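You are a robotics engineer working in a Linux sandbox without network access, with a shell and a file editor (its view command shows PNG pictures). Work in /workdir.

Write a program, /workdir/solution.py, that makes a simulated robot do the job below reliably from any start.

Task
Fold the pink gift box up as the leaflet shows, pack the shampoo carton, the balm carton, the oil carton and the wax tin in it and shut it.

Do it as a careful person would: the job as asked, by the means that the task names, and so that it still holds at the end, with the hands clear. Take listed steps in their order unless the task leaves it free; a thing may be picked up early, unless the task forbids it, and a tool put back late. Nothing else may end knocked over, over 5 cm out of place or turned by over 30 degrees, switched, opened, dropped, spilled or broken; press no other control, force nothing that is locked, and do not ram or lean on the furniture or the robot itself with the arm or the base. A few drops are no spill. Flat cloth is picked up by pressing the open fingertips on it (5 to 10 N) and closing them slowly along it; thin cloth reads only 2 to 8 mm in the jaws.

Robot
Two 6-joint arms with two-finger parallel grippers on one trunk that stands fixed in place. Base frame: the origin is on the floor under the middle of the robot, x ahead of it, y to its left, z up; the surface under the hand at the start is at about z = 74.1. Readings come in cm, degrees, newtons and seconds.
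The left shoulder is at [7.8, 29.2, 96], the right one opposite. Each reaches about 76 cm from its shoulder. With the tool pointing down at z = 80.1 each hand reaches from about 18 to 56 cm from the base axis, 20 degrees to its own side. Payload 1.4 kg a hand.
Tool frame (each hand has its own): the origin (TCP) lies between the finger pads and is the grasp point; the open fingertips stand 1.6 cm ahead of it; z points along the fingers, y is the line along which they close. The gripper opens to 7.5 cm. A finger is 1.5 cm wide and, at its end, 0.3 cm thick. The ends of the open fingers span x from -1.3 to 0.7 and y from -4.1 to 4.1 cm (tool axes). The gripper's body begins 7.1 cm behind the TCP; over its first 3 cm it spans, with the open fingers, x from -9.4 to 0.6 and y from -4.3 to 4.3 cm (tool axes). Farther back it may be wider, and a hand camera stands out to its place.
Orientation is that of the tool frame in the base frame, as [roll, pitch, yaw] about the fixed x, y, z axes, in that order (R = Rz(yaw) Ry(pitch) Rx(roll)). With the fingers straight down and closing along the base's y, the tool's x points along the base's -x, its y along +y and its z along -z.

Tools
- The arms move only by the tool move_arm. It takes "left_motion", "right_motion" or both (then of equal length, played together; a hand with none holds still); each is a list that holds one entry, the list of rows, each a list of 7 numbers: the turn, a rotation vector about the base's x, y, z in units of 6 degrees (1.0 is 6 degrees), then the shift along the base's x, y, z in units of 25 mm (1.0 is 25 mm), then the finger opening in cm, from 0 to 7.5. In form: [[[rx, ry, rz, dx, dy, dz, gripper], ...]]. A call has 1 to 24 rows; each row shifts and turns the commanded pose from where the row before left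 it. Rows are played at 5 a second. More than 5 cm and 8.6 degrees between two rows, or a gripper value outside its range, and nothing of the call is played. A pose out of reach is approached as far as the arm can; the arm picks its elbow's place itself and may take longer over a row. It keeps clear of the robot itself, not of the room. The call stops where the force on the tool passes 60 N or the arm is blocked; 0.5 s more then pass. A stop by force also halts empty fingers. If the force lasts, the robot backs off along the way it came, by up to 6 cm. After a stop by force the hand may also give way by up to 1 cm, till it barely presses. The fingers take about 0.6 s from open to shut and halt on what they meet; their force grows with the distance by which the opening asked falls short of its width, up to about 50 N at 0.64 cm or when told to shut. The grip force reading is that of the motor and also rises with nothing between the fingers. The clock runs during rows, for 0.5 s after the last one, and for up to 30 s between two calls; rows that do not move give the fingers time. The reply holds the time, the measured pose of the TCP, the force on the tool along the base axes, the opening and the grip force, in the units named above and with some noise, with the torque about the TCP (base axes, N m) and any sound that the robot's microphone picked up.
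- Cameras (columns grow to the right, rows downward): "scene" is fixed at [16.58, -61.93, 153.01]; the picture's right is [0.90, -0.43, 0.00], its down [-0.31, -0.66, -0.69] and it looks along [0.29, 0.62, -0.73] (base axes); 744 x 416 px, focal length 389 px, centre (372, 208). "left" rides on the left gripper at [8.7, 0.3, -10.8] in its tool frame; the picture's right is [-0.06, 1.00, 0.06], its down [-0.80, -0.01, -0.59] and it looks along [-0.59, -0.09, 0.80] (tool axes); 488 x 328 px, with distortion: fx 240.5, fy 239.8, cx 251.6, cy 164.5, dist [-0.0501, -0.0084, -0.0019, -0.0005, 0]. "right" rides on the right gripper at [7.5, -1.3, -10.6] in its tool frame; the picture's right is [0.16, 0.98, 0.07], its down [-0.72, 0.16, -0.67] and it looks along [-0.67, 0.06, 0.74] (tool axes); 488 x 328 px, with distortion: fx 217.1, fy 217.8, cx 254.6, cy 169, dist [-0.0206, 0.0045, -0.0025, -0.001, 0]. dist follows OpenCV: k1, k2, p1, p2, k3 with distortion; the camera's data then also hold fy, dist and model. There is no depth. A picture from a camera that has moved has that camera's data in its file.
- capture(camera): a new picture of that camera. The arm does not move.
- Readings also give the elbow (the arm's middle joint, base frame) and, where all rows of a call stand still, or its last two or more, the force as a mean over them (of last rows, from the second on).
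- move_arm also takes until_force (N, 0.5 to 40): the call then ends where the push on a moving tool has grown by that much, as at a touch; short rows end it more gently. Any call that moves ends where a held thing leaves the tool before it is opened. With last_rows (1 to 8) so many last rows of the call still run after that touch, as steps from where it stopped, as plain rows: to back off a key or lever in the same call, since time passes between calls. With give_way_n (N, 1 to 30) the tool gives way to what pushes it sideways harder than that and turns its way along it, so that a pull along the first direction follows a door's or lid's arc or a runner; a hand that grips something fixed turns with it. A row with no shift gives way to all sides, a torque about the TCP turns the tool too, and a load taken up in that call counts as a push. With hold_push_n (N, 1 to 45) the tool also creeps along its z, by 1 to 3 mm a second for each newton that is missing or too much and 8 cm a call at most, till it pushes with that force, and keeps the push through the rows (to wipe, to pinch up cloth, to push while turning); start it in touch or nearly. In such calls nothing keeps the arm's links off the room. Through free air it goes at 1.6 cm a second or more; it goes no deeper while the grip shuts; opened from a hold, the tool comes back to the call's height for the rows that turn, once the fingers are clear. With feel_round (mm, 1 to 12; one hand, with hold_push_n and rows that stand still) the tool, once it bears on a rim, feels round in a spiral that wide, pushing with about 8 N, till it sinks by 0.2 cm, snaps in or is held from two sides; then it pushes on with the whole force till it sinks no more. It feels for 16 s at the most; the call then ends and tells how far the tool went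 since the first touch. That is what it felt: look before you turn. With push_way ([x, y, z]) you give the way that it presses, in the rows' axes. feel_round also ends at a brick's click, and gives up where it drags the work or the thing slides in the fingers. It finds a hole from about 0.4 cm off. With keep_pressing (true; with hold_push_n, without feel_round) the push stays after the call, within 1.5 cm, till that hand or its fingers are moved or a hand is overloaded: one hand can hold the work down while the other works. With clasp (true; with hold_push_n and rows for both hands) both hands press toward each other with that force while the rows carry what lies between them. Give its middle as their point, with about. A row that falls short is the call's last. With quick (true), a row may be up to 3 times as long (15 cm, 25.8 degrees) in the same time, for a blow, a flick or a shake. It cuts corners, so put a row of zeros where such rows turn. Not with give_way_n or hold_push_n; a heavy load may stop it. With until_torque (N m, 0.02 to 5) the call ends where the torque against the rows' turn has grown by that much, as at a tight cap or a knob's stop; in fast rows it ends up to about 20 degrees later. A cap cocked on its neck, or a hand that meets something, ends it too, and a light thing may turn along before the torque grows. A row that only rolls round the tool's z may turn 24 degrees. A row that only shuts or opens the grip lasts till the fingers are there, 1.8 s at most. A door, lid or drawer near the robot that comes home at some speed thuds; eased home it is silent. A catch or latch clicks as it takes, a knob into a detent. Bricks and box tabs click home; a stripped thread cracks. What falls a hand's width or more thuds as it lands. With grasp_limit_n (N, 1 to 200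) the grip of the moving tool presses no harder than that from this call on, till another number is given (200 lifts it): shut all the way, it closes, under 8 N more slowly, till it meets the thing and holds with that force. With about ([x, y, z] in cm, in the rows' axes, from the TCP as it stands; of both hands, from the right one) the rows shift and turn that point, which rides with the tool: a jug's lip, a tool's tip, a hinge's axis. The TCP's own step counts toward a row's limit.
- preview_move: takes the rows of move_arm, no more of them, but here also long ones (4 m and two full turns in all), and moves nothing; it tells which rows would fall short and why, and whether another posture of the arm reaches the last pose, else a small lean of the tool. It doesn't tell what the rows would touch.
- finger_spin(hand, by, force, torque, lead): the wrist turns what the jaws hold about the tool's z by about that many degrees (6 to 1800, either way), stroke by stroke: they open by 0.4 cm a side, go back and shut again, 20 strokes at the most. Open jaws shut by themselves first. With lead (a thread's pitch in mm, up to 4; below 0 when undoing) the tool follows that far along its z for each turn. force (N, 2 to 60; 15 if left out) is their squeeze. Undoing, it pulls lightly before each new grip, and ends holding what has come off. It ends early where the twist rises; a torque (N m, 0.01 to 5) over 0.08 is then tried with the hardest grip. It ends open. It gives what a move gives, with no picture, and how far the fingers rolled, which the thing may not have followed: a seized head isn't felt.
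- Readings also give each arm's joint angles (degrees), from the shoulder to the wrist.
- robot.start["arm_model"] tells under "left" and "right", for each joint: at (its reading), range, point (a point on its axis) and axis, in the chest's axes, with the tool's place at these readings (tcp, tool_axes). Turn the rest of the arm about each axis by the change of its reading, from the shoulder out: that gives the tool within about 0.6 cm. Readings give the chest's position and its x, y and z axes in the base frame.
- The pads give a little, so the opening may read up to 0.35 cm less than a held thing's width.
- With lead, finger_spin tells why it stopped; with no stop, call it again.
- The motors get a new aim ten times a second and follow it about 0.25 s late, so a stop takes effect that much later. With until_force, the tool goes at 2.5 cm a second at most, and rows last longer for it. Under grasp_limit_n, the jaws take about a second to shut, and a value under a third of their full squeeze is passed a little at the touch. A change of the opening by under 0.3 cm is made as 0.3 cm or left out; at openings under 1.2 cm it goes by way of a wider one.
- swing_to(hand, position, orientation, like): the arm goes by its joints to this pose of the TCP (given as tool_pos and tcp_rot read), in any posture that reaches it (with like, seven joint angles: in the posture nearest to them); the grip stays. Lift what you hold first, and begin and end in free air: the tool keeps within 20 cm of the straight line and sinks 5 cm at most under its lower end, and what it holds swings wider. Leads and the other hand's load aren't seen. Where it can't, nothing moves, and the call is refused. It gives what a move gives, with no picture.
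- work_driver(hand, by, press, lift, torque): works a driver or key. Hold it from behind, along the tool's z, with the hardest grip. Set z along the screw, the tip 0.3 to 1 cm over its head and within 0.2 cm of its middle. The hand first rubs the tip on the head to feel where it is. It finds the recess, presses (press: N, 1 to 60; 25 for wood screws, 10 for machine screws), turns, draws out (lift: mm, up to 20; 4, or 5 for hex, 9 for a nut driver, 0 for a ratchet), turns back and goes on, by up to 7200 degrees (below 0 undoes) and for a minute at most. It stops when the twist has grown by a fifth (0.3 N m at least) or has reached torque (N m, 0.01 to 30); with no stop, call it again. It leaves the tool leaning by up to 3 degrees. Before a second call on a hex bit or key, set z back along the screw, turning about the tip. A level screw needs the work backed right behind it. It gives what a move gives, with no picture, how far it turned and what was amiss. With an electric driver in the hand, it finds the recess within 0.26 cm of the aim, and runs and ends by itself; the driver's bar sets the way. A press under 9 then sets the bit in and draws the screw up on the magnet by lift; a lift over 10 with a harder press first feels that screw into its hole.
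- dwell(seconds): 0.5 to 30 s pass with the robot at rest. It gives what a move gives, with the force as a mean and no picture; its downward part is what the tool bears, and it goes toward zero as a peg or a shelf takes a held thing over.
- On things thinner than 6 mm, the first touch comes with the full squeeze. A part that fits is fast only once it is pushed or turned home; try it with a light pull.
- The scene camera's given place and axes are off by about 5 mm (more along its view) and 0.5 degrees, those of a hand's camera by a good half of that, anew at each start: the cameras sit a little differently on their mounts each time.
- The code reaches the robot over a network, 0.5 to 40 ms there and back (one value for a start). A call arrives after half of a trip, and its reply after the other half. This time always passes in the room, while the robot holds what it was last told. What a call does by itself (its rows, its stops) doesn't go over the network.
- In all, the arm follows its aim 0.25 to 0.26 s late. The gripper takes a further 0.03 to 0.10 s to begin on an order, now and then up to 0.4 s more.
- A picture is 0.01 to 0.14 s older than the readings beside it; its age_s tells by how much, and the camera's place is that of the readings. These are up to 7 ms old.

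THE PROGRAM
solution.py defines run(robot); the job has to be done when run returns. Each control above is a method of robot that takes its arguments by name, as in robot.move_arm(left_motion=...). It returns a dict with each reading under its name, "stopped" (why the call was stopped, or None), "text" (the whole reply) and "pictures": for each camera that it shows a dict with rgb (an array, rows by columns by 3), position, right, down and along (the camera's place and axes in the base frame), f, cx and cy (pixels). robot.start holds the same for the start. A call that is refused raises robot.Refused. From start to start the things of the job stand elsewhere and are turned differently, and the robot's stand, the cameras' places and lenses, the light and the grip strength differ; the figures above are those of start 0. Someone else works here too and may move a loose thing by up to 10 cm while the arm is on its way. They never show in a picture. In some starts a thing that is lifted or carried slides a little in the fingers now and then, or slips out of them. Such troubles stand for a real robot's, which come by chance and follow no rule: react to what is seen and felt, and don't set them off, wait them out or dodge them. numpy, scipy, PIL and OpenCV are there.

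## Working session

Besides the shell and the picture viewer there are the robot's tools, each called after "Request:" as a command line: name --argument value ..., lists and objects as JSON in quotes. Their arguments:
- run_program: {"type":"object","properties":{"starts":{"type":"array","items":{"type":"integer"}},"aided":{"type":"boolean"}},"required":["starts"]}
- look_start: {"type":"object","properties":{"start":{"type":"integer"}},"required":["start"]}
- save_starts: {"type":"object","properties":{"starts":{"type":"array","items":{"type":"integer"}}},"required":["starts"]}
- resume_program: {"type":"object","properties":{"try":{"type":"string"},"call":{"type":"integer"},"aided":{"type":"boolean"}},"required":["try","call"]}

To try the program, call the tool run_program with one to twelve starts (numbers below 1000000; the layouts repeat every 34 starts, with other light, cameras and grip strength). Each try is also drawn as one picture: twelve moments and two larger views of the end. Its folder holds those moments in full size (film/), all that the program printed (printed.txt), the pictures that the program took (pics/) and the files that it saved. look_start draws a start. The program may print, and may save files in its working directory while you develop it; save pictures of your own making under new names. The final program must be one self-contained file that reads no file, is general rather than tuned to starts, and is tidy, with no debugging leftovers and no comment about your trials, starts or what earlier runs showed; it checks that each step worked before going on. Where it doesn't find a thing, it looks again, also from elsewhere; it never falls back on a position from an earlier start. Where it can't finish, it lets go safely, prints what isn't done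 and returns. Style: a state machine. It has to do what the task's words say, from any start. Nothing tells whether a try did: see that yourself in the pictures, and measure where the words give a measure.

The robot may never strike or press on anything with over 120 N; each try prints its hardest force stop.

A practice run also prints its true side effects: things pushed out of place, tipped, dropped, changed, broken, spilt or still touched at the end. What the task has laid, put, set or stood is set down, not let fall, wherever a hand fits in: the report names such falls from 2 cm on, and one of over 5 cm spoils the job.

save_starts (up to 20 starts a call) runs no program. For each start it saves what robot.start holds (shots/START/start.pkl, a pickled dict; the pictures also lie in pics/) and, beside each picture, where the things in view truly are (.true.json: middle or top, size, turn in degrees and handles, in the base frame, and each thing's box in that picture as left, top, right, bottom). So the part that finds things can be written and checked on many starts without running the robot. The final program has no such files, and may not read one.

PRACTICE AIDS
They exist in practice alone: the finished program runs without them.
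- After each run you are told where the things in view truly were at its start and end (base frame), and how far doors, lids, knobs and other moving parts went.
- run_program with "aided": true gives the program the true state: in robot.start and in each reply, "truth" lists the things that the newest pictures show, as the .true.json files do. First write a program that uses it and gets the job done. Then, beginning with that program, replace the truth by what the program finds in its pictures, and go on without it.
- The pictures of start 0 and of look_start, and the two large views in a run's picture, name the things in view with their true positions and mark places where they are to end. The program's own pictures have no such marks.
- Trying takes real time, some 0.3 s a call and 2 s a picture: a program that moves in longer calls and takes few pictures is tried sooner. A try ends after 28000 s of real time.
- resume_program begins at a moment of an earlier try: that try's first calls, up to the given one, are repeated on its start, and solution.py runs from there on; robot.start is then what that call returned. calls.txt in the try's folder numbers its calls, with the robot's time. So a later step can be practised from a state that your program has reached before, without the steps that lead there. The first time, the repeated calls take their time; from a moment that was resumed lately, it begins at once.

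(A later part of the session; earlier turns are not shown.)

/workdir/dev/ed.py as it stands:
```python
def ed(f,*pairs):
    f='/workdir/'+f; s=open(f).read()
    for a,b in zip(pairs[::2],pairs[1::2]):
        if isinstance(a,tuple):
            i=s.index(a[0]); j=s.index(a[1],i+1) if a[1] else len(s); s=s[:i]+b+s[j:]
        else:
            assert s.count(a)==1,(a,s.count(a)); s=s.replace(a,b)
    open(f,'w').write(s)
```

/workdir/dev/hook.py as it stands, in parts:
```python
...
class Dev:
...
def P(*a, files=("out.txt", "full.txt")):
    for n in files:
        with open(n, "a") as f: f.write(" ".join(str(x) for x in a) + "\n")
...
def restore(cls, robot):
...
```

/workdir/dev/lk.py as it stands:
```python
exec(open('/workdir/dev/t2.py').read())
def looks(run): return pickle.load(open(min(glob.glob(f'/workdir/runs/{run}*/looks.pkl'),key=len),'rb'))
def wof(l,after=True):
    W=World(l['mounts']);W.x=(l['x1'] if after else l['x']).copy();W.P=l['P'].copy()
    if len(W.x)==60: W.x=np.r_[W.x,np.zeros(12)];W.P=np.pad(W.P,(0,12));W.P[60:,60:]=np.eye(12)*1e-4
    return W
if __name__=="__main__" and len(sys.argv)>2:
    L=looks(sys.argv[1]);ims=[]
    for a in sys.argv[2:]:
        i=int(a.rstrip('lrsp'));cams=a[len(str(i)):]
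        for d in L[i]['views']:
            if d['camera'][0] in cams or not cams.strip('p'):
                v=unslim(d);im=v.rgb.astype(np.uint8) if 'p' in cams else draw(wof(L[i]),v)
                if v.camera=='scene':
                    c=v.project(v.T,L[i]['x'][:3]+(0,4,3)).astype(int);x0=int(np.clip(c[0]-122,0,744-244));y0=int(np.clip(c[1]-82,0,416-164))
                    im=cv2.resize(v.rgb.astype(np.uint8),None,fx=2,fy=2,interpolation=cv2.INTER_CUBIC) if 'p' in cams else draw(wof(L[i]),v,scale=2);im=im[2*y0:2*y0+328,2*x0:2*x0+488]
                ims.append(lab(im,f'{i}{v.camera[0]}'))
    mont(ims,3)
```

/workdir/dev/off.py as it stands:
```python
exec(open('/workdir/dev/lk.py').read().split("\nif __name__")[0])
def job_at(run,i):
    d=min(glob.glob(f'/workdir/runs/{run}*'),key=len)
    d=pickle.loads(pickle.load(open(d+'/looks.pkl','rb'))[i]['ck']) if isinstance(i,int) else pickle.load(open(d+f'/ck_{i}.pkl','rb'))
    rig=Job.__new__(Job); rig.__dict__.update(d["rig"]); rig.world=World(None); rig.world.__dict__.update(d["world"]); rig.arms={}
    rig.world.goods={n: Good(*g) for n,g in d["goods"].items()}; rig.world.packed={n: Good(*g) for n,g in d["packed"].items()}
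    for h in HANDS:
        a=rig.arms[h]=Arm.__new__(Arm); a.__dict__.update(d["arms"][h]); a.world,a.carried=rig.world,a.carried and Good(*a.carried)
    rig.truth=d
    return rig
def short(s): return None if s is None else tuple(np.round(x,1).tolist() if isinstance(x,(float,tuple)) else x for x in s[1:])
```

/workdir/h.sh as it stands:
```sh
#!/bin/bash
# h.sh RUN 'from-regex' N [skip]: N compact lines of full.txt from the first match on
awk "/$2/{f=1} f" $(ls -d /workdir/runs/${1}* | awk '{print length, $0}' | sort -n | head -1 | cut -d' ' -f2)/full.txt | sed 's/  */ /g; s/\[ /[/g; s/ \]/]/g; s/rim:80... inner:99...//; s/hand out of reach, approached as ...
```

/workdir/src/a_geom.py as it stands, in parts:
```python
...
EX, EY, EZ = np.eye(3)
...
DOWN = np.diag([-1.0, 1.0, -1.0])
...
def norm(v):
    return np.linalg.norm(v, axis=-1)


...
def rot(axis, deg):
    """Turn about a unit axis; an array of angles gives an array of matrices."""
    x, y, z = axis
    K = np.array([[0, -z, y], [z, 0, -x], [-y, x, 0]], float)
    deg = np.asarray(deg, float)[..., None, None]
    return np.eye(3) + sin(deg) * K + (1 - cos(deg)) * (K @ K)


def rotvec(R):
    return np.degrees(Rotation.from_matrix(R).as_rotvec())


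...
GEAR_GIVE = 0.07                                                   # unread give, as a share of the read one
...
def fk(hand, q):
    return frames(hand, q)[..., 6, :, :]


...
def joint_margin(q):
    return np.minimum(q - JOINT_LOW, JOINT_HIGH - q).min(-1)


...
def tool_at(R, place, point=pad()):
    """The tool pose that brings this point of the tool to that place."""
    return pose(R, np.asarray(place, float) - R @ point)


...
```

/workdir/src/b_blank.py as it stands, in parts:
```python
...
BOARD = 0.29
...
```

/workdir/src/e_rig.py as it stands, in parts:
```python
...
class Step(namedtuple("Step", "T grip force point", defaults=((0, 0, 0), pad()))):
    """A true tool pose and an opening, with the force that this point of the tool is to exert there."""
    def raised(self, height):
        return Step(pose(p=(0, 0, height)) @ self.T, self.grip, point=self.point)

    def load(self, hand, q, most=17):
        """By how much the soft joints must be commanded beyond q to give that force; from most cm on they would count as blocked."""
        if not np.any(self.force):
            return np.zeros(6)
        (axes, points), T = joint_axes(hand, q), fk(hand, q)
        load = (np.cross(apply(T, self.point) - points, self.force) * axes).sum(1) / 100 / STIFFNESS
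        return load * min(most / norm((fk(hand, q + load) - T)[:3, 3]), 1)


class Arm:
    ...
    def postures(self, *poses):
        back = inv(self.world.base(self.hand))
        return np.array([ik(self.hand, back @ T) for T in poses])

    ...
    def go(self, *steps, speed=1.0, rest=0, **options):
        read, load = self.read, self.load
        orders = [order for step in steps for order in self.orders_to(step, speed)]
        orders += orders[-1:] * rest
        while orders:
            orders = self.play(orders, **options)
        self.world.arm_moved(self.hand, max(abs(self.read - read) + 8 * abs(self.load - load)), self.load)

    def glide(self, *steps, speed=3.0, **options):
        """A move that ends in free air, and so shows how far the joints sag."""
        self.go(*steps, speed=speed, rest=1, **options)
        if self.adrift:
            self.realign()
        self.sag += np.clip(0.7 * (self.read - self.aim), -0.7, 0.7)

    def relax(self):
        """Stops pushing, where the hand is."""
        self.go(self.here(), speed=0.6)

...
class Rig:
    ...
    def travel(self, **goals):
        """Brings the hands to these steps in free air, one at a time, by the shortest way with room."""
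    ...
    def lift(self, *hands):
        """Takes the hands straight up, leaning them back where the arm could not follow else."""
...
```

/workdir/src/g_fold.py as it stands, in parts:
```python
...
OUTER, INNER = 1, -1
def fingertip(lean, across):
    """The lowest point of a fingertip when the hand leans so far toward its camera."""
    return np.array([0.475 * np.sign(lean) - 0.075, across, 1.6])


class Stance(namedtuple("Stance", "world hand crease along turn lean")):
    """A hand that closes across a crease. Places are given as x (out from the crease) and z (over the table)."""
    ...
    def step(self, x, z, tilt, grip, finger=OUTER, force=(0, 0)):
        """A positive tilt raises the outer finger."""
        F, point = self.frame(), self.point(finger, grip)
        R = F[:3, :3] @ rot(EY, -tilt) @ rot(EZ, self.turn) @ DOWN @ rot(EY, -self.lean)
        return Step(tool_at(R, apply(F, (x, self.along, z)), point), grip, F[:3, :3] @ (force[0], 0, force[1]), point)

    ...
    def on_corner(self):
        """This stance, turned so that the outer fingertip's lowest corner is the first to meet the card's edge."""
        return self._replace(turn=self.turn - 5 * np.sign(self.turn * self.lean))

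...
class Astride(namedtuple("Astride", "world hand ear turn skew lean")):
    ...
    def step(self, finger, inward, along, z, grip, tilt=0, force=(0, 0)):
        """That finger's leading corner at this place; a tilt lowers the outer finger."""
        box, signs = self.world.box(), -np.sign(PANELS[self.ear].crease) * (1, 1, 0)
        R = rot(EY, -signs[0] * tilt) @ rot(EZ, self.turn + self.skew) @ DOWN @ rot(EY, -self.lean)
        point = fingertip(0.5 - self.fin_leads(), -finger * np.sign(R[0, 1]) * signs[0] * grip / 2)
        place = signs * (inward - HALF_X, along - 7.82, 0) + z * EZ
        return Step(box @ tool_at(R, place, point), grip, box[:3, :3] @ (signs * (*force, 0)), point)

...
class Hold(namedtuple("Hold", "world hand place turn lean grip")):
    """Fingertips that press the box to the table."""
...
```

```bash
cd /workdir && grep -c "was blocked" runs/*/full.txt | grep -v ":0" | tail -20; tail -5 runs/115_start6/calls.txt | cut -c1-200; cat > dev/q6.py <<'E'
exec(open('/workdir/dev/off.py').read())
def show(j, st, x, press, draw, tilts):
    arm=j.arms[st.hand]
    for t in tilts:
        s=st.on_corner().step(x,BOARD,t,6.8,INNER,(-draw,-press)); q,=arm.postures(s.T)
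        for most in (17,):
            l=s.load(st.hand,q,most); a,b=fk(st.hand,q),fk(st.hand,q+l*(1+GEAR_GIVE))
            print(t, q.round(), l.round(1), round(norm((a-b)[:3,3]),1), round(norm(rotvec(b[:3,:3]@a[:3,:3].T)),1))
j=job_at('115_start6',137); show(j,Stance(j.world,'right','rim',-1.5,90,-3),-2.03,43,10,(5,10,15,20))
E
python3 dev/q6.py; grep -n "crack " runs/115_start6/full.txt | head -20; grep -n "look#" runs/115_start6/full.txt | sed -n 1,10p; grep -n "STIFFNESS\|GEAR_GIVE\|JOINT_LOW\|JOINT_HIGH" src/a_geom.py
```

```text
runs/072_start9/full.txt:1
runs/079_start10/full.txt:1
runs/079_start8/full.txt:2
runs/079_start9/full.txt:1
runs/083_start6/full.txt:1
runs/084_start6/full.txt:1
runs/085_start22/full.txt:1
runs/089_start13/full.txt:1
runs/089_start22/full.txt:2
runs/095_start22/full.txt:1
runs/104_start6/full.txt:1
runs/105_start15/full.txt:1
runs/115_start6/full.txt:2
1132 1469.1 s move_arm
1133 1470.2 s move_arm
1134 1471.4 s move_arm
1135 1473.0 s move_arm
1136 1474.6 s move_arm
5 [ 15.  34. 119.  33.  93.  23.] [  1.7   7.3   2.  -19.2  -0.8   3.9] 6.9 11.0
10 [ 18.  36. 116.  37.  97.  26.] [  1.7   7.3   1.8 -22.1  -3.7   4.7] 8.4 15.3
15 [ 20.  38. 112.  42. 101.  29.] [  1.7   7.3   1.5 -25.4  -6.3   5.5] 10.2 20.2
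20 [ 22.  41. 108.  46. 105.  32.] [  1.7   7.2   1.1 -28.9  -8.7   6.3] 12.2 25.3
18:  crack left side- -6 -90 -12 4.7 2.7
38:  crack left side- -6 -90 -12 4.7 2.7
61:  crack left side- -6 -90 -12 4.7 2.7
343:  crack left side+ 6 -90 4 4.7 2.7
406:  crack left side+ 6 -90 -3 4.7 2.7
431:  crack left side+ 6 -90 -3 4.7 2.7
455:  crack left side+ 6 -90 -3 4.7 2.7
485:  crack left side+ 6 -90 -3 4.7 2.7
1123:  crack right rim -1.5 90 -3 5.1 3.4
11: look#0 c21 lrs 0.88 [-0.  -0.  -0.1  0.2] 
12: look#1 c24 lrs 0.88 [-0.1 -0.  -0.1  0.2] 
17: look#2 c28 lrs 0.92 [-0.1 -0.1 -0.1  0.2] 
20: look#3 c30 l 0.81 [-0.1 -0.1 -0.1  0.2] 
37: look#4 c49 ls 0.89 [-0.1 -0.1 -0.1 -0. ] s-:0/0
40: look#5 c51 l 0.83 [-0.1 -0.1 -0.1 -0. ] 
60: look#6 c73 ls 0.89 [-0.1 -0.1 -0.1 -0.1] s-:1/0
63: look#7 c75 l 0.84 [-0.1 -0.1 -0.1 -0.1] 
96: look#8 c106 lrs 0.88 [-0.1 -0.  -0.1 -0.2] s-:13/12
101: look#9 c116  0.00 [-0.1  0.  -0.2 -0.3] s-:14/12
104:JOINT_LOW = np.array([-148.0, -88.0, 28.0, -88.0, 2.0, -118.0])
105:JOINT_HIGH = np.array([173.0, 118.0, 175.0, 88.0, 178.0, 118.0])
106:STIFFNESS = np.array([80.0, 80.0, 80.0, 10.0, 10.0, 10.0]) * RAD   # N m for each degree
108:GEAR_GIVE = 0.07                                                   # unread give, as a share of the read one
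150:    return np.minimum(q - JOINT_LOW, JOINT_HIGH - q).min(-1)
```

```bash
cd /workdir && cat dev/x3.py | head -30; cat mk.py; sed -n 95,150p src/a_geom.py
```

```text
def crack(self, stance, length, rise, press, draw, squeeze, turns_, speed=1.0, fade=0):
    arm, stance = self.arms[stance.hand], stance.on_corner()
    x = length - 7.1; a0 = Dev.ang["side+"]
    level = self.straddle(stance, x, press) - 0.3
    arm.go(stance.pin(x, level, WIDE, press))
    arm.go(stance.pin(x, level, 7, press)._replace(grip=6.1), rest=3, grasp_limit_n=squeeze)
    arm.go(stance.pry(arm, 0, draw, press))
    low = stance.where(arm)[1]; log = []
    for turns in range(18):
        inward = np.clip(draw + 8 * (stance.where(arm, INNER)[0] - x + 0.2), 2, draw)
        arm.nip()
        arm.go(*[stance.pry(arm, t, inward, press) for t in turns_], speed=speed)
        log.append("%.0f(%.1f/%.0f,%.1f,%.0f)" % (Dev.ang["side+"], arm.width, arm.squeeze, stance.where(arm, INNER)[0] - x, arm.force[2]))
        if stance.where(arm)[1] > low + rise or arm.squeeze < 1.5 or arm.width < length + 0.3 or Dev.ang["side+"] > 17 + a0: break
    arm.go(stance.pry(arm, 0, 0, 25)._replace(grip=min(arm.width + 1, WIDE)))
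    self.let_go(stance, stance.where(arm, INNER)[0], heading(stance.where(arm) - stance.where(arm, INNER)))
    P("TRY", short(stance), press, draw, squeeze, turns_, *log, "->", Dev.ang["side+"])
def main(robot):
    Dev.cheat = False; Dev.verbose = 0
    job = restore(Job, robot); job.doubts = {"side+": (0, 36)}
    job.slide(np.array([38.5, -8, -21]))
    s = Stance(job.world, "right", "side+", -6, 90, 4)
    job.alone(s.hand, s.step(-2.3, 0, 0, WIDE, INNER)); job.look()
    for lean, along, a in ((4, -6, (48, 12, 21.6, (0.3, 1.5, 2.7))), (-3, -6, (48, 12, 21.6, (0.3, 1.5, 2.7))), (4, -6, (43, 10, 19.4, (0.3, 1.5, 2.7)))):
        t = s._replace(lean=lean, along=along)
        try: crack(job, t, 4.72, 2.7, *a)
        except Setback as e: P(e); job.lift("right")
        job.gauge(t)
#!/usr/bin/env python3
import sys,glob,zlib,base64,py_compile,pickle
s="".join(open(f).read() for f in sorted(glob.glob('/workdir/src/[a-z]_*.py')))
if len(sys.argv)>1:
    s+=open('/workdir/dev/hook.py').read()+open('/workdir/dev/xl.py').read();ck=None
    if len(sys.argv)>2:
        d=glob.glob('/workdir/runs/%s*'%sys.argv[2]);d=min(d,key=len)
        ck=pickle.load(open(d+'/looks.pkl','rb'))[int(sys.argv[3])]['ck'] if sys.argv[3].isdigit() else open(d+'/ck_%s.pkl'%sys.argv[3],'rb').read()
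        print(d.split('/')[-1],'call',pickle.loads(ck)['calls']);ck=base64.b64encode(zlib.compress(ck))
    s+="CK = %r\nSTART = %r\n"%(ck,sys.argv[4] if len(sys.argv)>4 else "SURVEY")+open('/workdir/dev/%s.py'%sys.argv[1]).read()
open('/workdir/solution.py','w').write(s);py_compile.compile('/workdir/solution.py',doraise=True)
import os
if os.environ.get('U'): s=s.replace('Dev.until = None\n','Dev.until = %r\n'%os.environ['U']);open('/workdir/solution.py','w').write(s)
exec(compile(s,'solution.py','exec'),{'__name__':'x'})


# ---------------------------------------------------------------- the arms

HANDS = ("left", "right")
CAMERAS = (*HANDS, "scene")
SIDE = {"left": 1, "right": -1}
OTHER = {"left": "right", "right": "left"}
SHOULDER = {hand: np.array([6, 30 * SIDE[hand], 96]) for hand in HANDS}
JOINT_LOW = np.array([-148.0, -88.0, 28.0, -88.0, 2.0, -118.0])
JOINT_HIGH = np.array([173.0, 118.0, 175.0, 88.0, 178.0, 118.0])
STIFFNESS = np.array([80.0, 80.0, 80.0, 10.0, 10.0, 10.0]) * RAD   # N m for each degree
STICTION = np.array([0.12, 0.38, 0.28, 0.22, 0.2, 0.22])           # how far a joint trails its command
GEAR_GIVE = 0.07                                                   # unread give, as a share of the read one
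WIDE = 7.5


def frames(hand, q):
    """Poses of the six joints and the tool; q may hold many postures."""
    s, q = SIDE[hand], np.asarray(q, float)
    links = ((-s * EZ, 0, SHOULDER[hand]), (EY, 0, (2, 0, 0)), (EY, 90, (0, 0, 26.4)),
             (EY, 90, (24.5, 0, 6)), (s * EX, 90, (0, 0, -7.4)), (s * EZ, 0, (0, 0, 0)))
    chain = [np.eye(4)]
    for j, (axis, zero, offset) in enumerate(links):
        chain.append(chain[-1] @ pose(rot(axis, q[..., j] - zero), offset))
    return np.stack(chain[1:] + [chain[-1] @ pose(DOWN, (-4.4, 0, -16.63))], -3)


def fk(hand, q):
    return frames(hand, q)[..., 6, :, :]


def joint_axes(hand, q):
    """Each joint's axis and a point on it."""
    s, F = SIDE[hand], frames(hand, q)[:6]
    return np.einsum("nij,nj->ni", F[:, :3, :3], [-s * EZ, EY, EY, EY, s * EX, s * EZ]), F[:, :3, 3]


def ik(hand, T):
    s = SIDE[hand]
    wrist = apply(T, (-4.4, 0, -16.63)) - SHOULDER[hand]
    M = rot(EZ, -heading(wrist)) @ T[:3, :3] @ DOWN
    pitch = heading((M[2, 2], M[0, 2]))
    roll = np.degrees(np.arcsin(np.clip(-M[1, 2], -1, 1)))
    out, up = norm(wrist[:2]) - 2 + 7.4 * sin(pitch), wrist[2] + 7.4 * cos(pitch)
    a, b = 26.4, np.hypot(24.5, 6)
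    stretch = (out * out + up * up - a * a - b * b) / (2 * a * b)
    bend = np.degrees(np.arccos(np.clip(stretch, -1, 1))) - 60 * max(stretch - 1, 0)
    shoulder = heading((up, out)) - heading((a + b * cos(bend), b * sin(bend)))
    elbow = bend + heading((24.5, 6))
    return np.array([-s * heading(wrist), shoulder, elbow, 180 + pitch - shoulder - elbow,
                     90 + s * roll, s * heading((M[1, 1], M[1, 0]))])


def joint_margin(q):
    return np.minimum(q - JOINT_LOW, JOINT_HIGH - q).min(-1)
```

```bash
cd /workdir && cat > dev/x3.py <<'E'
def main(robot):
    Dev.cheat = False; Dev.verbose = 0
    job = restore(Job, robot); arm = job.arms["right"]; z = job.world.x[2]
    Step.load.__defaults__ = (40,)
    for place, R in (((35, -42), rot(EY, 35)), ((40, -42), rot(EY, -30)), ((35, -45), rot(EX, 40)), ((50, -45), rot(EX, -30) @ rot(EZ, 90)), ((55, -48), rot(EY, -10))):
        s = Step(tool_at(R @ DOWN, (*place, z), fingertip(0, 0)), 1.0, point=fingertip(0, 0))
        try:
            job.travel(right=s.raised(8)); arm.glide(s.raised(1)); arm.go(s, s._replace(force=-10 * EZ)); log = []
            for f in range(14, 58, 2):
                arm.go(s._replace(force=-f * EZ), speed=0.3)
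                a, b = fk("right", [arm.read, arm.command])
                log.append((f, round(arm.force[2]), (arm.command - arm.read).round(1), round(norm((a - b)[:3, 3]), 1), round(norm(rotvec(b[:3, :3] @ a[:3, :3].T)), 1)))
        except Setback as e: P(e)
        for l in log[-2:]: P(*l)
        arm.relax(); job.lift("right")
E
./mk.py x3 115_start6 2
```

```text
115_start6 call 28
```

Request:
resume_program --try "115_start6" --call 28 --aided true

```text
start 6: the program ran to its end; ended at 43 s after 1 calls; force stops 0; side effects: none; picture: runs/116_start6/film.png
truly, at the start (base frame, cm): pink gift box middle [50.7, 5.0, 74.1], turned 0.0 degrees; shampoo carton middle [42.9, 43.4, 75.0], turned 44.0 degrees; pink gift box inside top [50.7, 5.2, 74.3], turned 0.0 degrees; balm carton middle [38.0, -36.3, 75.1], turned -124.0 degrees; oil carton middle [59.1, -35.0, 75.1], turned 164.0 degrees; wax tin middle [32.5, -5.3, 75.1], turned -33.0 degrees; pink gift box left back ear middle [39.2, 15.5, 74.1], turned to 0.0 degrees (shut 90.0, open 0.0); pink gift box left side middle [39.2, 5.0, 74.1], turned to 0.0 degrees (shut 90.0, open 0.0); pink gift box left lid wing middle [40.2, 25.8, 74.1], turned to 0.0 degrees (shut 90.0, open 0.0); pink gift box back wall middle [50.7, 15.6, 74.1], turned to -0.0 degrees (shut 90.0, open 0.0); pink gift box left front ear middle [39.2, -5.7, 74.1], turned to -0.0 degrees (shut 90.0, open 0.0); pink gift box lid middle [50.7, 25.6, 74.1], turned to 0.0 degrees (shut 90.0, open 0.0); pink gift box inner wall middle [50.7, -10.8, 74.1], turned to 0.0 degrees (shut 90.0, open 0.0); pink gift box front wall middle [50.7, -5.5, 74.1], turned to -0.0 degrees (shut 90.0, open 0.0); pink gift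 box wall top middle [50.7, -8.2, 74.1], turned to -0.0 degrees (shut 90.0, open 0.0); pink gift box lid flap middle [50.6, 35.1, 74.1], turned to 0.0 degrees (shut 90.0, open 0.0)
truly, at the end (base frame, cm): pink gift box middle [50.7, 5.0, 74.1], turned 0.0 degrees; shampoo carton middle [42.9, 43.4, 75.0], turned 44.0 degrees; pink gift box inside top [50.7, 5.2, 74.3], turned 0.0 degrees; balm carton middle [38.0, -36.3, 75.1], turned -124.0 degrees; oil carton middle [59.1, -35.0, 75.1], turned 164.0 degrees; wax tin middle [32.5, -5.3, 75.1], turned -33.0 degrees; pink gift box left back ear middle [39.2, 15.5, 74.1], turned to 0.0 degrees (shut 90.0, open 0.0); pink gift box left side middle [39.2, 5.0, 74.1], turned to 0.0 degrees (shut 90.0, open 0.0); pink gift box back wall middle [50.7, 15.6, 74.1], turned to -0.0 degrees (shut 90.0, open 0.0); pink gift box left lid wing middle [40.2, 25.8, 74.1], turned to 0.0 degrees (shut 90.0, open 0.0); pink gift box left front ear middle [39.2, -5.7, 74.1], turned to -0.0 degrees (shut 90.0, open 0.0); pink gift box lid middle [50.7, 25.6, 74.1], turned to 0.0 degrees (shut 90.0, open 0.0); pink gift box front wall middle [50.7, -5.5, 74.1], turned to -0.0 degrees (shut 90.0, open 0.0); pink gift box wall top middle [50.7, -8.2, 74.1], turned to -0.0 degrees (shut 90.0, open 0.0); pink gift box right back ear middle [62.2, 15.5, 74.1], turned to 0.0 degrees (shut 90.0, open 0.0); pink gift box right side middle [62.2, 5.0, 74.1], turned to 0.0 degrees (shut 90.0, open 0.0)
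truly, parts that move: pink gift box left back ear turns from 90 (shut) to 0 (open) degrees: 0 at the start, 0 to 0 on the way, 0 at the end; pink gift box left side turns from 90 (shut) to 0 (open) degrees: 0 at the start, 0 to 0 on the way, 0 at the end; pink gift box left lid wing turns from 90 (shut) to 0 (open) degrees: 0 at the start, 0 to 0 on the way, 0 at the end; pink gift box back wall turns from 90 (shut) to 0 (open) degrees: -0 at the start, -0 to -0 on the way, -0 at the end; pink gift box left front ear turns from 90 (shut) to 0 (open) degrees: -0 at the start, -0 to -0 on the way, -0 at the end; pink gift box lid turns from 90 (shut) to 0 (open) degrees: 0 at the start, 0 to 0 on the way, 0 at the end; pink gift box inner wall turns from 90 (shut) to 0 (open) degrees: 0 at the start, 0 to 0 on the way, 0 at the end; pink gift box front wall turns from 90 (shut) to 0 (open) degrees: -0 at the start, -0 to -0 on the way, -0 at the end
```

```bash
cd /workdir && cut -c1-170 runs/116*/out.txt
```

```text
  >> right hand out of reach, approached as far as the arm can: row 6 (row 6: joint 4 at its end (1 is at the shoulder); short by 1.2 cm and 1.0 degrees)
the right arm fell short
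Traceback (most recent call last):
  File "solution.py", line 2621, in run
    try: main(Spy(robot))
         ~~~~^^^^^^^^^^^^
  File "solution.py", line 2660, in main
    for l in log[-2:]: P(*l)
             ^^^
UnboundLocalError: cannot access local variable 'log' where it is not associated with a value

END call 29 t=43 box=50.7,5.0,0,t0
```

```bash
cd /workdir && cat > dev/q6.py <<'E'
exec(open('/workdir/dev/off.py').read())
j=job_at('115_start6',2); arm=j.arms['right']; out=[]
for place,turn,lean in itertools.product([(-7,-6,0.16),(0,0,0.16),(6,4,0.16)],range(0,360,45),(-25,-10,30,45)):
    s=Hold(j.world,'right',place,turn,lean,1.0).step(-50*EZ); q,=arm.postures(s.T); l=s.load('right',q,40)
    a,b=fk('right',q),fk('right',q+l*1.07); q2,=arm.postures(s.raised(8).T)
    if joint_margin(q)>5 and joint_margin(q+l*1.07)>2 and joint_margin(q2)>3 and abs(l).max()>30: print(place,turn,lean,q.round(),l.round(),round(norm((a-b)[:3,3])),round(norm(rotvec(b[:3,:3]@a[:3,:3].T))))
E
python3 dev/q6.py | head -30
```

```text
(-7, -6, 0.16) 0 45 [ 44.  44. 109.  -7. 119.  35.] [  0.  16.  10.  31. -15.  -0.] 33 63
(-7, -6, 0.16) 45 45 [ 35.  41. 117. -22.  82.  -7.] [ 0. 17. 10. 41.  4. -0.] 36 72
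(-7, -6, 0.16) 135 -25 [ 50.  65.  66.  52. 114. -85.] [  0.  16.   8.  -4. -31.  -0.] 24 39
(0, 0, 0.16) 0 45 [ 44.  60.  76.   9. 119.  34.] [  0.  20.  12.  31. -15.  -0.] 38 69
(0, 0, 0.16) 45 45 [36. 55. 88. -7. 83. -6.] [ 0. 20. 12. 41.  4. -0.] 41 78
(6, 4, 0.16) 45 45 [35. 71. 55. 10. 83. -6.] [ 0. 21. 12. 38.  3. -0.] 43 76
```

```bash
cd /workdir && cat > dev/x3.py <<'E'
def main(robot):
    Dev.cheat = False; Dev.verbose = 0
    job = restore(Job, robot); arm = job.arms["right"]; z = job.world.x[2]
    Step.load.__defaults__ = (40,)
    for place, turn, lean in (((-7,-6,.16),0,45),((-7,-6,.16),135,-25),((6,4,.16),45,45),((6,4,.16),45,3),((-7,-6,.16),45,-30)):
        s = Hold(job.world, "right", place, turn, lean, 1.0).step(); log = []
        try:
            job.travel(right=s.raised(6)); arm.glide(s.raised(1)); arm.go(s, s._replace(force=-10 * EZ))
            for f in range(14, 58, 2):
                arm.go(s._replace(force=-f * EZ), speed=0.3)
                a, b = fk("right", [arm.read, arm.command])
                log.append((f, round(arm.force[2]), (arm.command - arm.read).round(1), round(norm((a - b)[:3, 3]), 1), round(norm(rotvec(b[:3, :3] @ a[:3, :3].T)), 1)))
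        except Setback as e: P(e)
        for l in log[-2:]: P(*l)
        arm.relax(); job.lift("right")
E
./mk.py x3 115_start6 2
```

```text
115_start6 call 28
```

Request:
resume_program --try "115_start6" --call 28 --aided true

```text
start 6: the program ran to its end; ended at 94 s after 36 calls; force stops 2, the hardest at 81 N; side effects: care box left front ear is still touched; picture: runs/117_start6/film.png
truly, at the start (base frame, cm): pink gift box middle [50.7, 5.0, 74.1], turned 0.0 degrees; shampoo carton middle [42.9, 43.4, 75.0], turned 44.0 degrees; pink gift box inside top [50.7, 5.2, 74.3], turned 0.0 degrees; balm carton middle [38.0, -36.3, 75.1], turned -124.0 degrees; oil carton middle [59.1, -35.0, 75.1], turned 164.0 degrees; wax tin middle [32.5, -5.3, 75.1], turned -33.0 degrees; pink gift box left back ear middle [39.2, 15.5, 74.1], turned to 0.0 degrees (shut 90.0, open 0.0); pink gift box left side middle [39.2, 5.0, 74.1], turned to 0.0 degrees (shut 90.0, open 0.0); pink gift box left lid wing middle [40.2, 25.8, 74.1], turned to 0.0 degrees (shut 90.0, open 0.0); pink gift box back wall middle [50.7, 15.6, 74.1], turned to -0.0 degrees (shut 90.0, open 0.0); pink gift box left front ear middle [39.2, -5.7, 74.1], turned to -0.0 degrees (shut 90.0, open 0.0); pink gift box lid middle [50.7, 25.6, 74.1], turned to 0.0 degrees (shut 90.0, open 0.0); pink gift box inner wall middle [50.7, -10.8, 74.1], turned to 0.0 degrees (shut 90.0, open 0.0); pink gift box front wall middle [50.7, -5.5, 74.1], turned to -0.0 degrees (shut 90.0, open 0.0); pink gift box wall top middle [50.7, -8.2, 74.1], turned to -0.0 degrees (shut 90.0, open 0.0); pink gift box lid flap middle [50.6, 35.1, 74.1], turned to 0.0 degrees (shut 90.0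, open 0.0)
truly, at the end (base frame, cm): pink gift box middle [46.8, 1.2, 74.1], turned -2.0 degrees; shampoo carton middle [42.9, 43.4, 75.0], turned 44.0 degrees; pink gift box inside top [46.8, 1.4, 74.3], turned -2.0 degrees; wax tin middle [29.6, -6.2, 75.1], turned -35.0 degrees; pink gift box left front ear middle [35.0, -9.1, 74.1], turned to 0.0 degrees (shut 90.0, open 0.0); pink gift box left back ear middle [35.7, 12.1, 74.1], turned to 0.0 degrees (shut 90.0, open 0.0); pink gift box left side middle [35.3, 1.6, 74.1], turned to -0.0 degrees (shut 90.0, open 0.0); pink gift box back wall middle [47.2, 11.8, 74.1], turned to -0.0 degrees (shut 90.0, open 0.0); pink gift box front wall middle [46.5, -9.3, 74.1], turned to 0.0 degrees (shut 90.0, open 0.0); pink gift box wall top middle [46.4, -12.0, 74.1], turned to -0.0 degrees (shut 90.0, open 0.0); pink gift box inner wall middle [46.4, -14.6, 74.1], turned to -0.0 degrees (shut 90.0, open 0.0); pink gift box left lid wing middle [37.0, 22.4, 74.1], turned to 0.0 degrees (shut 90.0, open 0.0); pink gift box lid middle [47.5, 21.8, 74.1], turned to 0.0 degrees (shut 90.0, open 0.0); pink gift box right back ear middle [58.6, 11.4, 74.1], turned to 0.0 degrees (shut 90.0, open 0.0); pink gift box right lid wing middle [58.0, 21.8, 74.1], turned to 0.0 degrees (shut 90.0, open 0.0); pink gift box right side middle [58.3, 0.9, 74.1], turned to 0.0 degrees (shut 90.0, open 0.0)
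truly, parts that move: pink gift box left back ear turns from 90 (shut) to 0 (open) degrees: 0 at the start, 0 to 0 on the way, 0 at the end; pink gift box left side turns from 90 (shut) to 0 (open) degrees: 0 at the start, 0 to 0 on the way, -0 at the end; pink gift box left lid wing turns from 90 (shut) to 0 (open) degrees: 0 at the start, 0 to 0 on the way, 0 at the end; pink gift box back wall turns from 90 (shut) to 0 (open) degrees: -0 at the start, -0 to -0 on the way, -0 at the end; pink gift box left front ear turns from 90 (shut) to 0 (open) degrees: -0 at the start, -0 to -0 on the way, 0 at the end; pink gift box lid turns from 90 (shut) to 0 (open) degrees: 0 at the start, 0 to 0 on the way, 0 at the end; pink gift box inner wall turns from 90 (shut) to 0 (open) degrees: 0 at the start, 0 to 0 on the way, -0 at the end; pink gift box front wall turns from 90 (shut) to 0 (open) degrees: -0 at the start, -0 to -0 on the way, 0 at the end
```

```bash
cd /workdir && cut -c1-170 runs/117*/out.txt
```

```text
  >> right hand out of reach, approached as far as the arm can: row 13 (row 13: the arm would meet the other arm; short by 1.0 cm and 0.0 degrees)
  >> right hand out of reach, approached as far as the arm can: row 1 (row 1: the arm would meet the other arm; short by 1.0 cm and 0.0 degrees)
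  realign right [-0.2 -0.4  0.2  0.  -0.3 -0.1] [-0.2 -0.4  0.2  0.  -0.3 -0.1] True
  >> right hand out of reach, approached as far as the arm can: row 1 (row 1: the arm would meet the other arm; short by 3.8 cm and 0.0 degrees)
the right arm fell short
  >> right hand out of reach, approached as far as the arm can: row 1 (row 1: the arm would meet the other arm; short by 0.4 cm and 0.0 degrees)
  realign right [-0.3  0.1  0.4 -0.1 -0.2 -0.1] [-0.1  0.1  0.6 -0.6 -0.2 -0.1] False
  >> right hand out of reach, approached as far as the arm can: row 5 (row 5: the arm would meet the other arm; short by 0.1 cm and 4.0 degrees)
  >> right hand out of reach, approached as far as the arm can: row 1 (row 1: the arm would meet the other arm; short by 0.3 cm and 8.0 degrees)
the right arm fell short
  realign right [-0.1 -0.2  0.3 -0.6  0.1  0.5] [-0.  -0.1  0.2 -0.1 -0.1  0.3] False
  >> stopped in row 1 (right hand): the arm was blocked (hand on something outside); the commanded pose is now the measured one [-0.3, -0.2, -0.6] [-4.6, -3.8, 3.4]
the right arm was stopped
22 26 [ 0.  11.   6.  16.8  1.1  0.3] 21.8 33.9
24 26 [-0.  11.3  7.  18.   1.1  0.1] 23.1 36.3
  realign right [ 0.1  1.   1.3  2.9  0.3 -0.3] [-0.   0.7  0.1  0.2  0.  -0. ] False
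  >> right hand out of reach, approached as far as the arm can: row 16 (row 16: joint 2, 4 at its end (1 is at the shoulder); short by 1.1 cm and 2.0 degrees)
  >> stopped in row 16 (right hand): the force on the tool passed its limit at 71 N (the readings are from after the stop); the commanded pose is now the measured one [-0
the right arm was stopped
  realign right [-0.4  1.6  0.1 -1.  -0.5 -0.2] [-0.2  0.9 -0.5  0.4 -0.1 -0. ] False
  >> right hand out of reach, approached as far as the arm can: row 1 (row 1: joint 4 at its end (1 is at the shoulder); short by 0.4 cm and 0.0 degrees)
  >> the right forearm leant on something, up to 5 N
  >> stopped in row 9 (right hand): the force on the tool passed its limit at 81 N (the readings are from after the stop); the commanded pose is now the measured one [0.5
the right arm was stopped
  >> right hand out of reach, approached as far as the arm can: row 1 (row 1: joint 4 at its end (1 is at the shoulder); short by 2.0 cm and 5.0 degrees)
recent call last):
  File "solution.py", line 2621, in run
    try: main(Spy(robot))
         ~~~~^^^^^^^^^^^^
  File "solution.py", line 2661, in main
    arm.relax(); job.lift("right")
    ~~~~~~~~~^^
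  File "solution.py", line 1034, in relax
    self.go(self.here(), speed=0.6)
    ~~~~~~~^^^^^^^^^^^^^^^^^^^^^^^^
  File "solution.py", line 2570, in go
    try: _go(self, *steps, **kw)
         ~~~^^^^^^^^^^^^^^^^^^^^
  File "solution.py", line 1022, in go
    orders = self.play(orders, **options)
  File "solution.py", line 975, in play
    return self.after_shortfall(played, int(short[1]), float(short[2]), float(short[3])) + orders if short else orders
           ~~~~~~~~~~~~~~~~~~~~^^^^^^^^^^^^^^^^^^^^^^^^^^^^^^^^^^^^^^^^^^^^^^^^^^^^^^^^^
  File "solution.py", line 997, in after_shortfall
    raise Setback(f"the {self.hand} arm fell short")
<run_path>.Setback: the right arm fell short

END call 64 t=94 box=46.8,1.2,-2,t0
```

```bash
cd /workdir && cat > dev/q6.py <<'E'
exec(open('/workdir/dev/off.py').read())
def show(j, st, x, press, draw, tilts):
    arm=j.arms[st.hand]
    for t in tilts:
        s=st.on_corner().step(x,BOARD,t,6.0,INNER,(-draw,-press)); q,=arm.postures(s.T)
        for most in (17,):
            l=s.load(st.hand,q,most); a,b=fk(st.hand,q),fk(st.hand,q+l*(1+GEAR_GIVE))
            print(t, q.round(), l.round(1), round(norm((a-b)[:3,3]),1), round(norm(rotvec(b[:3,:3]@a[:3,:3].T)),1))
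j=job_at('115_start6',7); show(j,Stance(j.world,'left','side-',-6,-90,-12),-2.4,42,10,(15,20,23,26))
E
python3 dev/q6.py; for r in 104_start6 105_start15 095_start22 089_start13; do grep -B12 "was blocked" runs/$r/full.txt | grep -v "^  [lr] \[" | cut -c1-100 | tail -3;  grep -B1 "was blocked" runs/$r/full.txt | head -1; grep -A2 "was blocked" runs/$r/full.txt | tail -1| cut -c1-120; done
```

```text
15 [ 16.  50.  91.  53.  74. 101.] [ -1.3  10.    2.8 -18.   20.6   6.3] 13.2 23.7
20 [ 15.  54.  83.  61.  73. 100.] [ -1.3  10.    2.5 -22.9  20.4   7. ] 14.3 25.4
23 [15. 57. 78. 66. 72. 99.] [ -1.3  10.    2.3 -25.7  20.2   7.3] 15.1 26.7
26 [15. 60. 73. 71. 72. 99.] [ -1.3  10.    2.2 -28.5  19.9   7.7] 15.9 28.1
X i-1.70,-3.74 o3.18,-4.05,1.64 l-5.1 g5.1/0 a5.8 [14. -1. 41.]
X i-1.70,-3.73 o2.67,-3.99,1.70 l-4.6 g4.7/0 a5.8 [12. -1. 40.]
  >> stopped in row 3 (left hand): the arm was blocked (hand on something outside); the commanded po
X i-1.70,-3.73 o2.67,-3.99,1.70 l-4.6 g4.7/0 a5.8 [12. -1. 40.]
olution.py", line 2582, in crack
  >> stopped in row 3 (left hand): the arm was blocked (hand on something outside); the commanded po
  l [-5.7 23.9  0.4] m [0. 0. 0.] F [ 13  -1 -39] g6.8/12 w-=31
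SETBACK the left arm was stopped play ['fold_tucks', 'crease', 'f']
  crack left side- 6 -90 12 4.7 26
 look#8 c84 l 0.83 [ 0.3  0.   0.4 -0.1] s-:-5/0
  >> stopped in row 3 (left hand): the arm was blocked (hand on something outside); the commanded po
  l [-4.1 -6.2  1. ] m [ 2.7 -0.2  0.7] F [  1  -3 -27] g7.5/0 
SETBACK the left arm was stopped
  >> stopped in row 2 (left hand): the arm was blocked (hand on something outside); the commanded po
  l [-6.6 23.7  0.7] m [ 0.  -0.1  0.5] F [  4   1 -34] g5.4/4 w-=53
SETBACK the left arm was stopped play ['fold_tucks', 'crease', 'f']
```

```bash
cd /workdir && python3 - <<'E'
exec(open('dev/ed.py').read())
ed('src/e_rig.py', '''        """By how much the soft joints must be commanded beyond q to give that force; from most cm on they would count as blocked."""''',
'''        """How far the soft joints are commanded beyond q to give that force: not so far (cm) that the arm counts as blocked."""''',
'''        return load * min(most / norm((fk(hand, q + load) - T)[:3, 3]), 1)''','''        return load * min(most / norm((fk(hand, q + load) - T)[:3, 3]), 24.5 / abs(load).max(), 1)''')
E
sed -n '718,1120p' runs/115_start6/full.txt | grep -v "^  [lr] \[" | sed 's/  */ /g; s/\[.*\]//' | cut -c1-100 | head -90
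```

```text
== fold_ears
 drag 
 look#72 c671 rs 0.84  
 look#73 c682 lrs 0.88  
 look#74 c687 lrs 0.85  
 press left  210 3 6.0 15
 poke_ear right front ear+ 90 -12 36
 look#75 c691 r 0.83  
 look#76 c700 lrs 0.78  fe+:43/42
 turn_ear right front ear+ 90 -12 36 178
 look#77 c702 r 0.83  
 look#78 c712 lrs 0.83  fe+:95/93
 look#79 c717 lrs 0.84  
 press right  300 3 6.0 15
 poke_ear left back ear+ -90 0 36
 look#80 c723 l 0.74  
 look#81 c732 lrs 0.80  be+:50/50
 turn_ear left back ear+ -90 0 36 178
 look#82 c734 l 0.69  
 look#83 c746 lrs 0.81  be+:88/91
 drag 
 look#84 c751 rs 0.85  
 look#85 c761 lrs 0.91  
 look#86 c766 lrs 0.90  
 press left  30 3 6.0 15
 poke_ear right front ear- 90 0 36
 look#87 c770 r 0.83  
 look#88 c777 lrs 0.88  fe-:44/43
 turn_ear right front ear- 90 0 36 178
 look#89 c779 r 0.80  
 look#90 c791 lrs 0.90  fe-:55/53
 look#91 c795 lrs 0.88  
 press left  30 3 6.0 15
 turn_ear right front ear- 90 0 36 178
 look#92 c801 r 0.79  
 look#93 c811 lrs 0.90  fe-:90/92
 drag 
 look#94 c815 rs 0.89  
 look#95 c826 lrs 0.88  
 look#96 c831 lrs 0.87  
 press right  0 3 6.0 15
 poke_ear left back ear- -90 0 36
 look#97 c836 l 0.77  
 look#98 c845 lrs 0.85  be-:49/48
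 turn_ear left back ear- -90 0 36 178
 look#99 c847 l 0.81  
 look#100 c859 lrs 0.88  be-:59/57
 look#101 c863 lrs 0.86  
 press right  0 3 6.0 15
 turn_ear left back ear- -90 0 36 178
 look#102 c869 l 0.80  
 look#103 c881 lrs 0.86  be-:62/61
 look#104 c885 lrs 0.88  
 press right  0 3 6.0 15
 turn_ear left back ear- -90 0 36 178
 look#105 c890 l 0.82  
 look#106 c900 lrs 0.87  be-:63/61
 look#107 c904 lrs 0.87  
 press right  0 3 6.0 15
 turn_ear left back ear- -90 0 36 178
 look#108 c909 l 0.81  
 look#109 c920 lrs 0.87  be-:64/61
SETBACK an ear does not stay in fold_ears 
 cpu 57
== recover
 look#110 c931 lrs 0.90  be-:63/61
 look#111 c941 0.00  be-:61/61
 look#112 c944 lrs 0.90  
 look#113 c949 lrs 0.89  
 cpu 8
== fold_sides
CK fold_sides c949 t=1225 be-=61 s-=79 fe-=92 s+=86 fe+=93 be+=91 box=35.0,-9.3,-4,t0
 cpu 0
== fold_ears
 drag 
 look#114 c953 rs 0.89  
 look#115 c964 lrs 0.90  
 look#116 c969 lrs 0.86  
 press right  0 3 6.0 15
 turn_ear left back ear- -90 0 36 178
 look#117 c974 l 0.79  
 look#118 c986 lrs 0.87  be-:63/61
 look#119 c990 lrs 0.86  
 press right  0 3 6.0 15
 turn_ear left back ear- -90 0 36 178
 look#120 c996 l 0.78  
 look#121 c1008 lrs 0.87  be-:64/62
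 look#122 c1012 lrs 0.87  
 press right  0 3 6.0 15
 turn_ear left back ear- -90 0 36 178
```

```bash
cd /workdir && ./h.sh 115_start6 'look#99 ' 14; ./h.sh 115_start6 'look#102 ' 12;  ./h.sh 115_start6 'look#82 ' 12; sed -n '1098,1120p' runs/115_start6/full.txt | sed 's/  */ /g' | cut -c1-120; ./h.sh 115_start6 'look#89 ' 12
```

```text
 look#99 c847 l 0.81 [-0.2 -0. -0.4 0.5] 
 l [-8. 11.3 2.3] m [-0.1 -0. 0.1] F [0 -1 0] g2.8/0 
 l [-8.1 11.3 2.1] m [-0.2 -0. -0.1] F [-1 0 -1] g2.8/0 
 l [-7.9 11.3 2.1] m [-0.1 -0. -0.1] F [0 0 0] g2.8/0 
 l [-7. 7.9 1.9] m [-0.6 1.9 -0.3] F [1 -9 -5] g3.3/1 be-=94 s-=83 box=36.7,-8.0,-13,t0
 l [-9.3 7.7 1.5] m [-0.4 3.1 -0.7] F [1 -7 -4] g0.5/5 be-=102 s-=92 box=36.6,-8.3,-12,t0
 l [-5.8 9.5 2.2] m [0.1 0.1 -0.] F [0 1 1] g4.9/0 be-=70 s-=81
 l [-8. 10.3 7.7] m [0.2 0. 0.1] F [1 1 2] g4.9/0 be-=57 s-=78
 r [-0.4 -16.5 0.2] m [-0.5 -0.5 0.] F [-1 1 -5] g6.0/0 
 r [-0.3 -16.5 7.6] m [0.1 -0. 0.1] F [-1 1 1] g6.0/0 
 look#100 c859 lrs 0.88 [-0.2 0.1 -0.4 0.3] be-:59/57
 l [-9.2 11.9 7.5] m [-0. 0.1 0.] F [-1 0 -1] g5.7/0 
 look#101 c863 lrs 0.86 [-0.2 0.1 -0.4 0.3] 
 press right [0.0, -16.0, 0.3] 0 3 6.0 15
 look#102 c869 l 0.80 [-0.1 0.1 -0.4 0.5] 
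 l [-7.5 11.2 2.2] m [-0.2 0.1 -0.] F [1 0 0] g3.5/0 
 l [-7.6 11.2 2.] m [-0.3 0.1 -0.2] F [0 0 1] g3.5/0 
 l [-7.5 11.2 2.1] m [-0.1 0.1 -0.1] F [1 0 0] g3.5/0 
 l [-7.2 7.9 2.4] m [-0.8 1.9 0.2] F [3 -11 -11] g3.3/1 be-=92 box=36.2,-8.5,-10,t0
 l [-9. 7.8 2.5] m [-0.1 3.2 0.3] F [1 -11 -11] g0.6/1 be-=116 s-=90
 l [-5.9 9.4 2.1] m [-0. 0. -0.1] F [1 1 0] g4.9/0 be-=73 s-=79
 l [-8. 10.1 7.7] m [0.3 -0.1 0.2] F [0 0 0] g4.9/0 be-=61
 r [-0.2 -16.4 0.2] m [-0. -0.4 -0.] F [-2 0 1] g6.0/0 
 r [0.2 -16.5 7.9] m [0.4 -0. 0.4] F [2 0 0] g6.0/0 
 look#103 c881 lrs 0.86 [-0.3 0. -0.4 -0.1] be-:62/61
 l [-9.3 11.9 7.4] m [-0.1 0.1 -0.1] F [0 0 0] g5.7/0 
 look#82 c734 l 0.69 [-0.2 0. -0.4 -0.3] 
 l [7.6 11.3 2.2] m [-0.2 -0. -0.] F [0 0 -2] g2.9/0 
 l [7.7 11.4 2.2] m [-0.1 0.1 -0.] F [1 0 0] g2.9/0 
 l [7.8 11.3 2.1] m [-0.1 0. -0.1] F [0 -1 -1] g2.9/0 
 l [7. 5.6 2.6] m [0.6 -0.4 0.4] F [1 0 0] g3.3/0 s+=79 be+=138
 l [8.8 5.1 2.1] m [-0.1 0.5 -0.1] F [1 -2 -1] g0.6/42 s+=89 be+=172
 l [6.1 9.3 2.2] m [0.2 -0.1 -0.] F [-2 2 2] g4.9/0 s+=84 be+=91
 l [8.6 9.9 7.6] m [0.1 -0.1 0.1] F [0 1 2] g4.9/0 
 r [-3.9 -16.3 0.3] m [-0.1 0.1 0.1] F [1 0 1] g5.8/0 
 r [-3.7 -16.4 7.9] m [0.2 -0. 0.4] F [-1 0 1] g5.8/0 
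 look#83 c746 lrs 0.81 [-0.3 0. -0.4 -0.3] be+:88/91
 drag [36.2 -8. 12.5]
== fold_ears
 r [ -0.1 -16.3 7.4] m [-0.1 -0.3 -0.1] F [0 1 0] g6.0/0 
 l [-9.1 12. 7.6] m [0.1 0.2 0.1] F [-1 0 0] g5.8/0 
 look#134 c1097 lrs 0.87 [-0.3 -0. -0.4 0.1] 
 press right [0.0, -16.0, 0.3] 330 3 6.0 15
 r [ -0.2 -16. 1.4] m [-0.2 0. 0.1] F [ 0 0 -1] g6.0/0 
 r [ -0.3 -16.1 1.2] m [-0.3 -0.1 -0.1] F [ 1 -1 0] g6.0/0 
 r [ -0.1 -16. 1.2] m [-0.1 -0. -0. ] F [ 0 0 -1] g6.0/0 
 r [ 0.3 -16. 0.3] m [ 0.3 -0. -0. ] F [ 0 1 -16] g6.0/0 
 turn_ear left back ear- -90 0 36 178
 l [-7.1 10.9 6.1] m [-0. -0. -0.1] F [1 0 0] g3.6/0 
 look#135 c1103 l 0.80 [-0.2 -0. -0.4 0.4] 
 l [-7.2 10.9 2.2] m [-0.1 -0. 0. ] F [0 1 0] g3.6/0 
 l [-6.9 5.7 2.1] m [-0.5 -0.3 -0.1] F [ 1 -2 -1] g3.3/0 be-=135
 l [-8.8 5.4 2. ] m [ 0.1 0.8 -0.2] F [ 0 -1 -1] g0.6/21 be-=172 s-=90
 l [-5.9 9.4 2.2] m [ 0.1 0. -0. ] F [0 1 0] g4.9/0 be-=90 s-=79
 l [-8. 10.2 7.6] m [0.3 0. 0. ] F [-1 0 1] g4.9/0 
 r [ 0.1 -16. 0.3] m [-0. 0.1 -0. ] F [ 1 -1 1] g6.0/0 
 r [ 0.3 -15.9 7.6] m [0.2 0.1 0.1] F [ 0 -1 0] g6.0/0 
 look#136 c1113 lrs 0.87 [-0.3 -0. -0.4 -0. ] be-:90/90
CK fold_ears c1113 t=1444 be-=90 s-=79 fe-=92 s+=86 fe+=93 be+=90 box=35.7,-8.5,-12,t0
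 cpu 3
== fold_front
 look#89 c779 r 0.80 [-0.3 0. -0.4 -0.3] 
 r [-8.3 -11.4 2.2] m [-0.2 0.1 0.] F [0 0 0] g2.6/0 s-=76
 r [-8.4 -11.4 2.1] m [-0.3 0.1 -0.1] F [1 0 0] g2.6/0 
 r [-8.2 -11.5 2.1] m [-0. -0. -0.1] F [1 0 -1] g2.6/0 
 r [-7. -7.6 2.5] m [-0.6 -1.6 0.3] F [1 9 -7] g3.3/1 s-=79 fe-=93
 r [-8.9 -7.1 2.6] m [-0. -2.5 0.4] F [4 9 -10] g0.5/9 s-=92 fe-=96 box=36.3,-7.5,11,t0
 r [-5.6 -9.7 2.1] m [0.3 -0.2 -0.1] F [1 0 -1] g4.9/0 s-=84 fe-=65
 r [-7.5 -10.6 7.8] m [0.5 -0.1 0.3] F [1 -1 0] g4.9/0 fe-=53
 l [0.1 16.6 0.3] m [0.1 0.5 0.] F [1 -2 -1] g5.9/0 
 l [0.2 16.6 7.5] m [0.1 -0. 0.] F [-1 2 0] g5.9/0 s-=79
 look#90 c791 lrs 0.90 [-0.3 -0. -0.4 -0.2] fe-:55/53
 r [-9.2 -11.8 7.7] m [0. 0.1 0.2] F [-2 2 0] g5.7/0 
```

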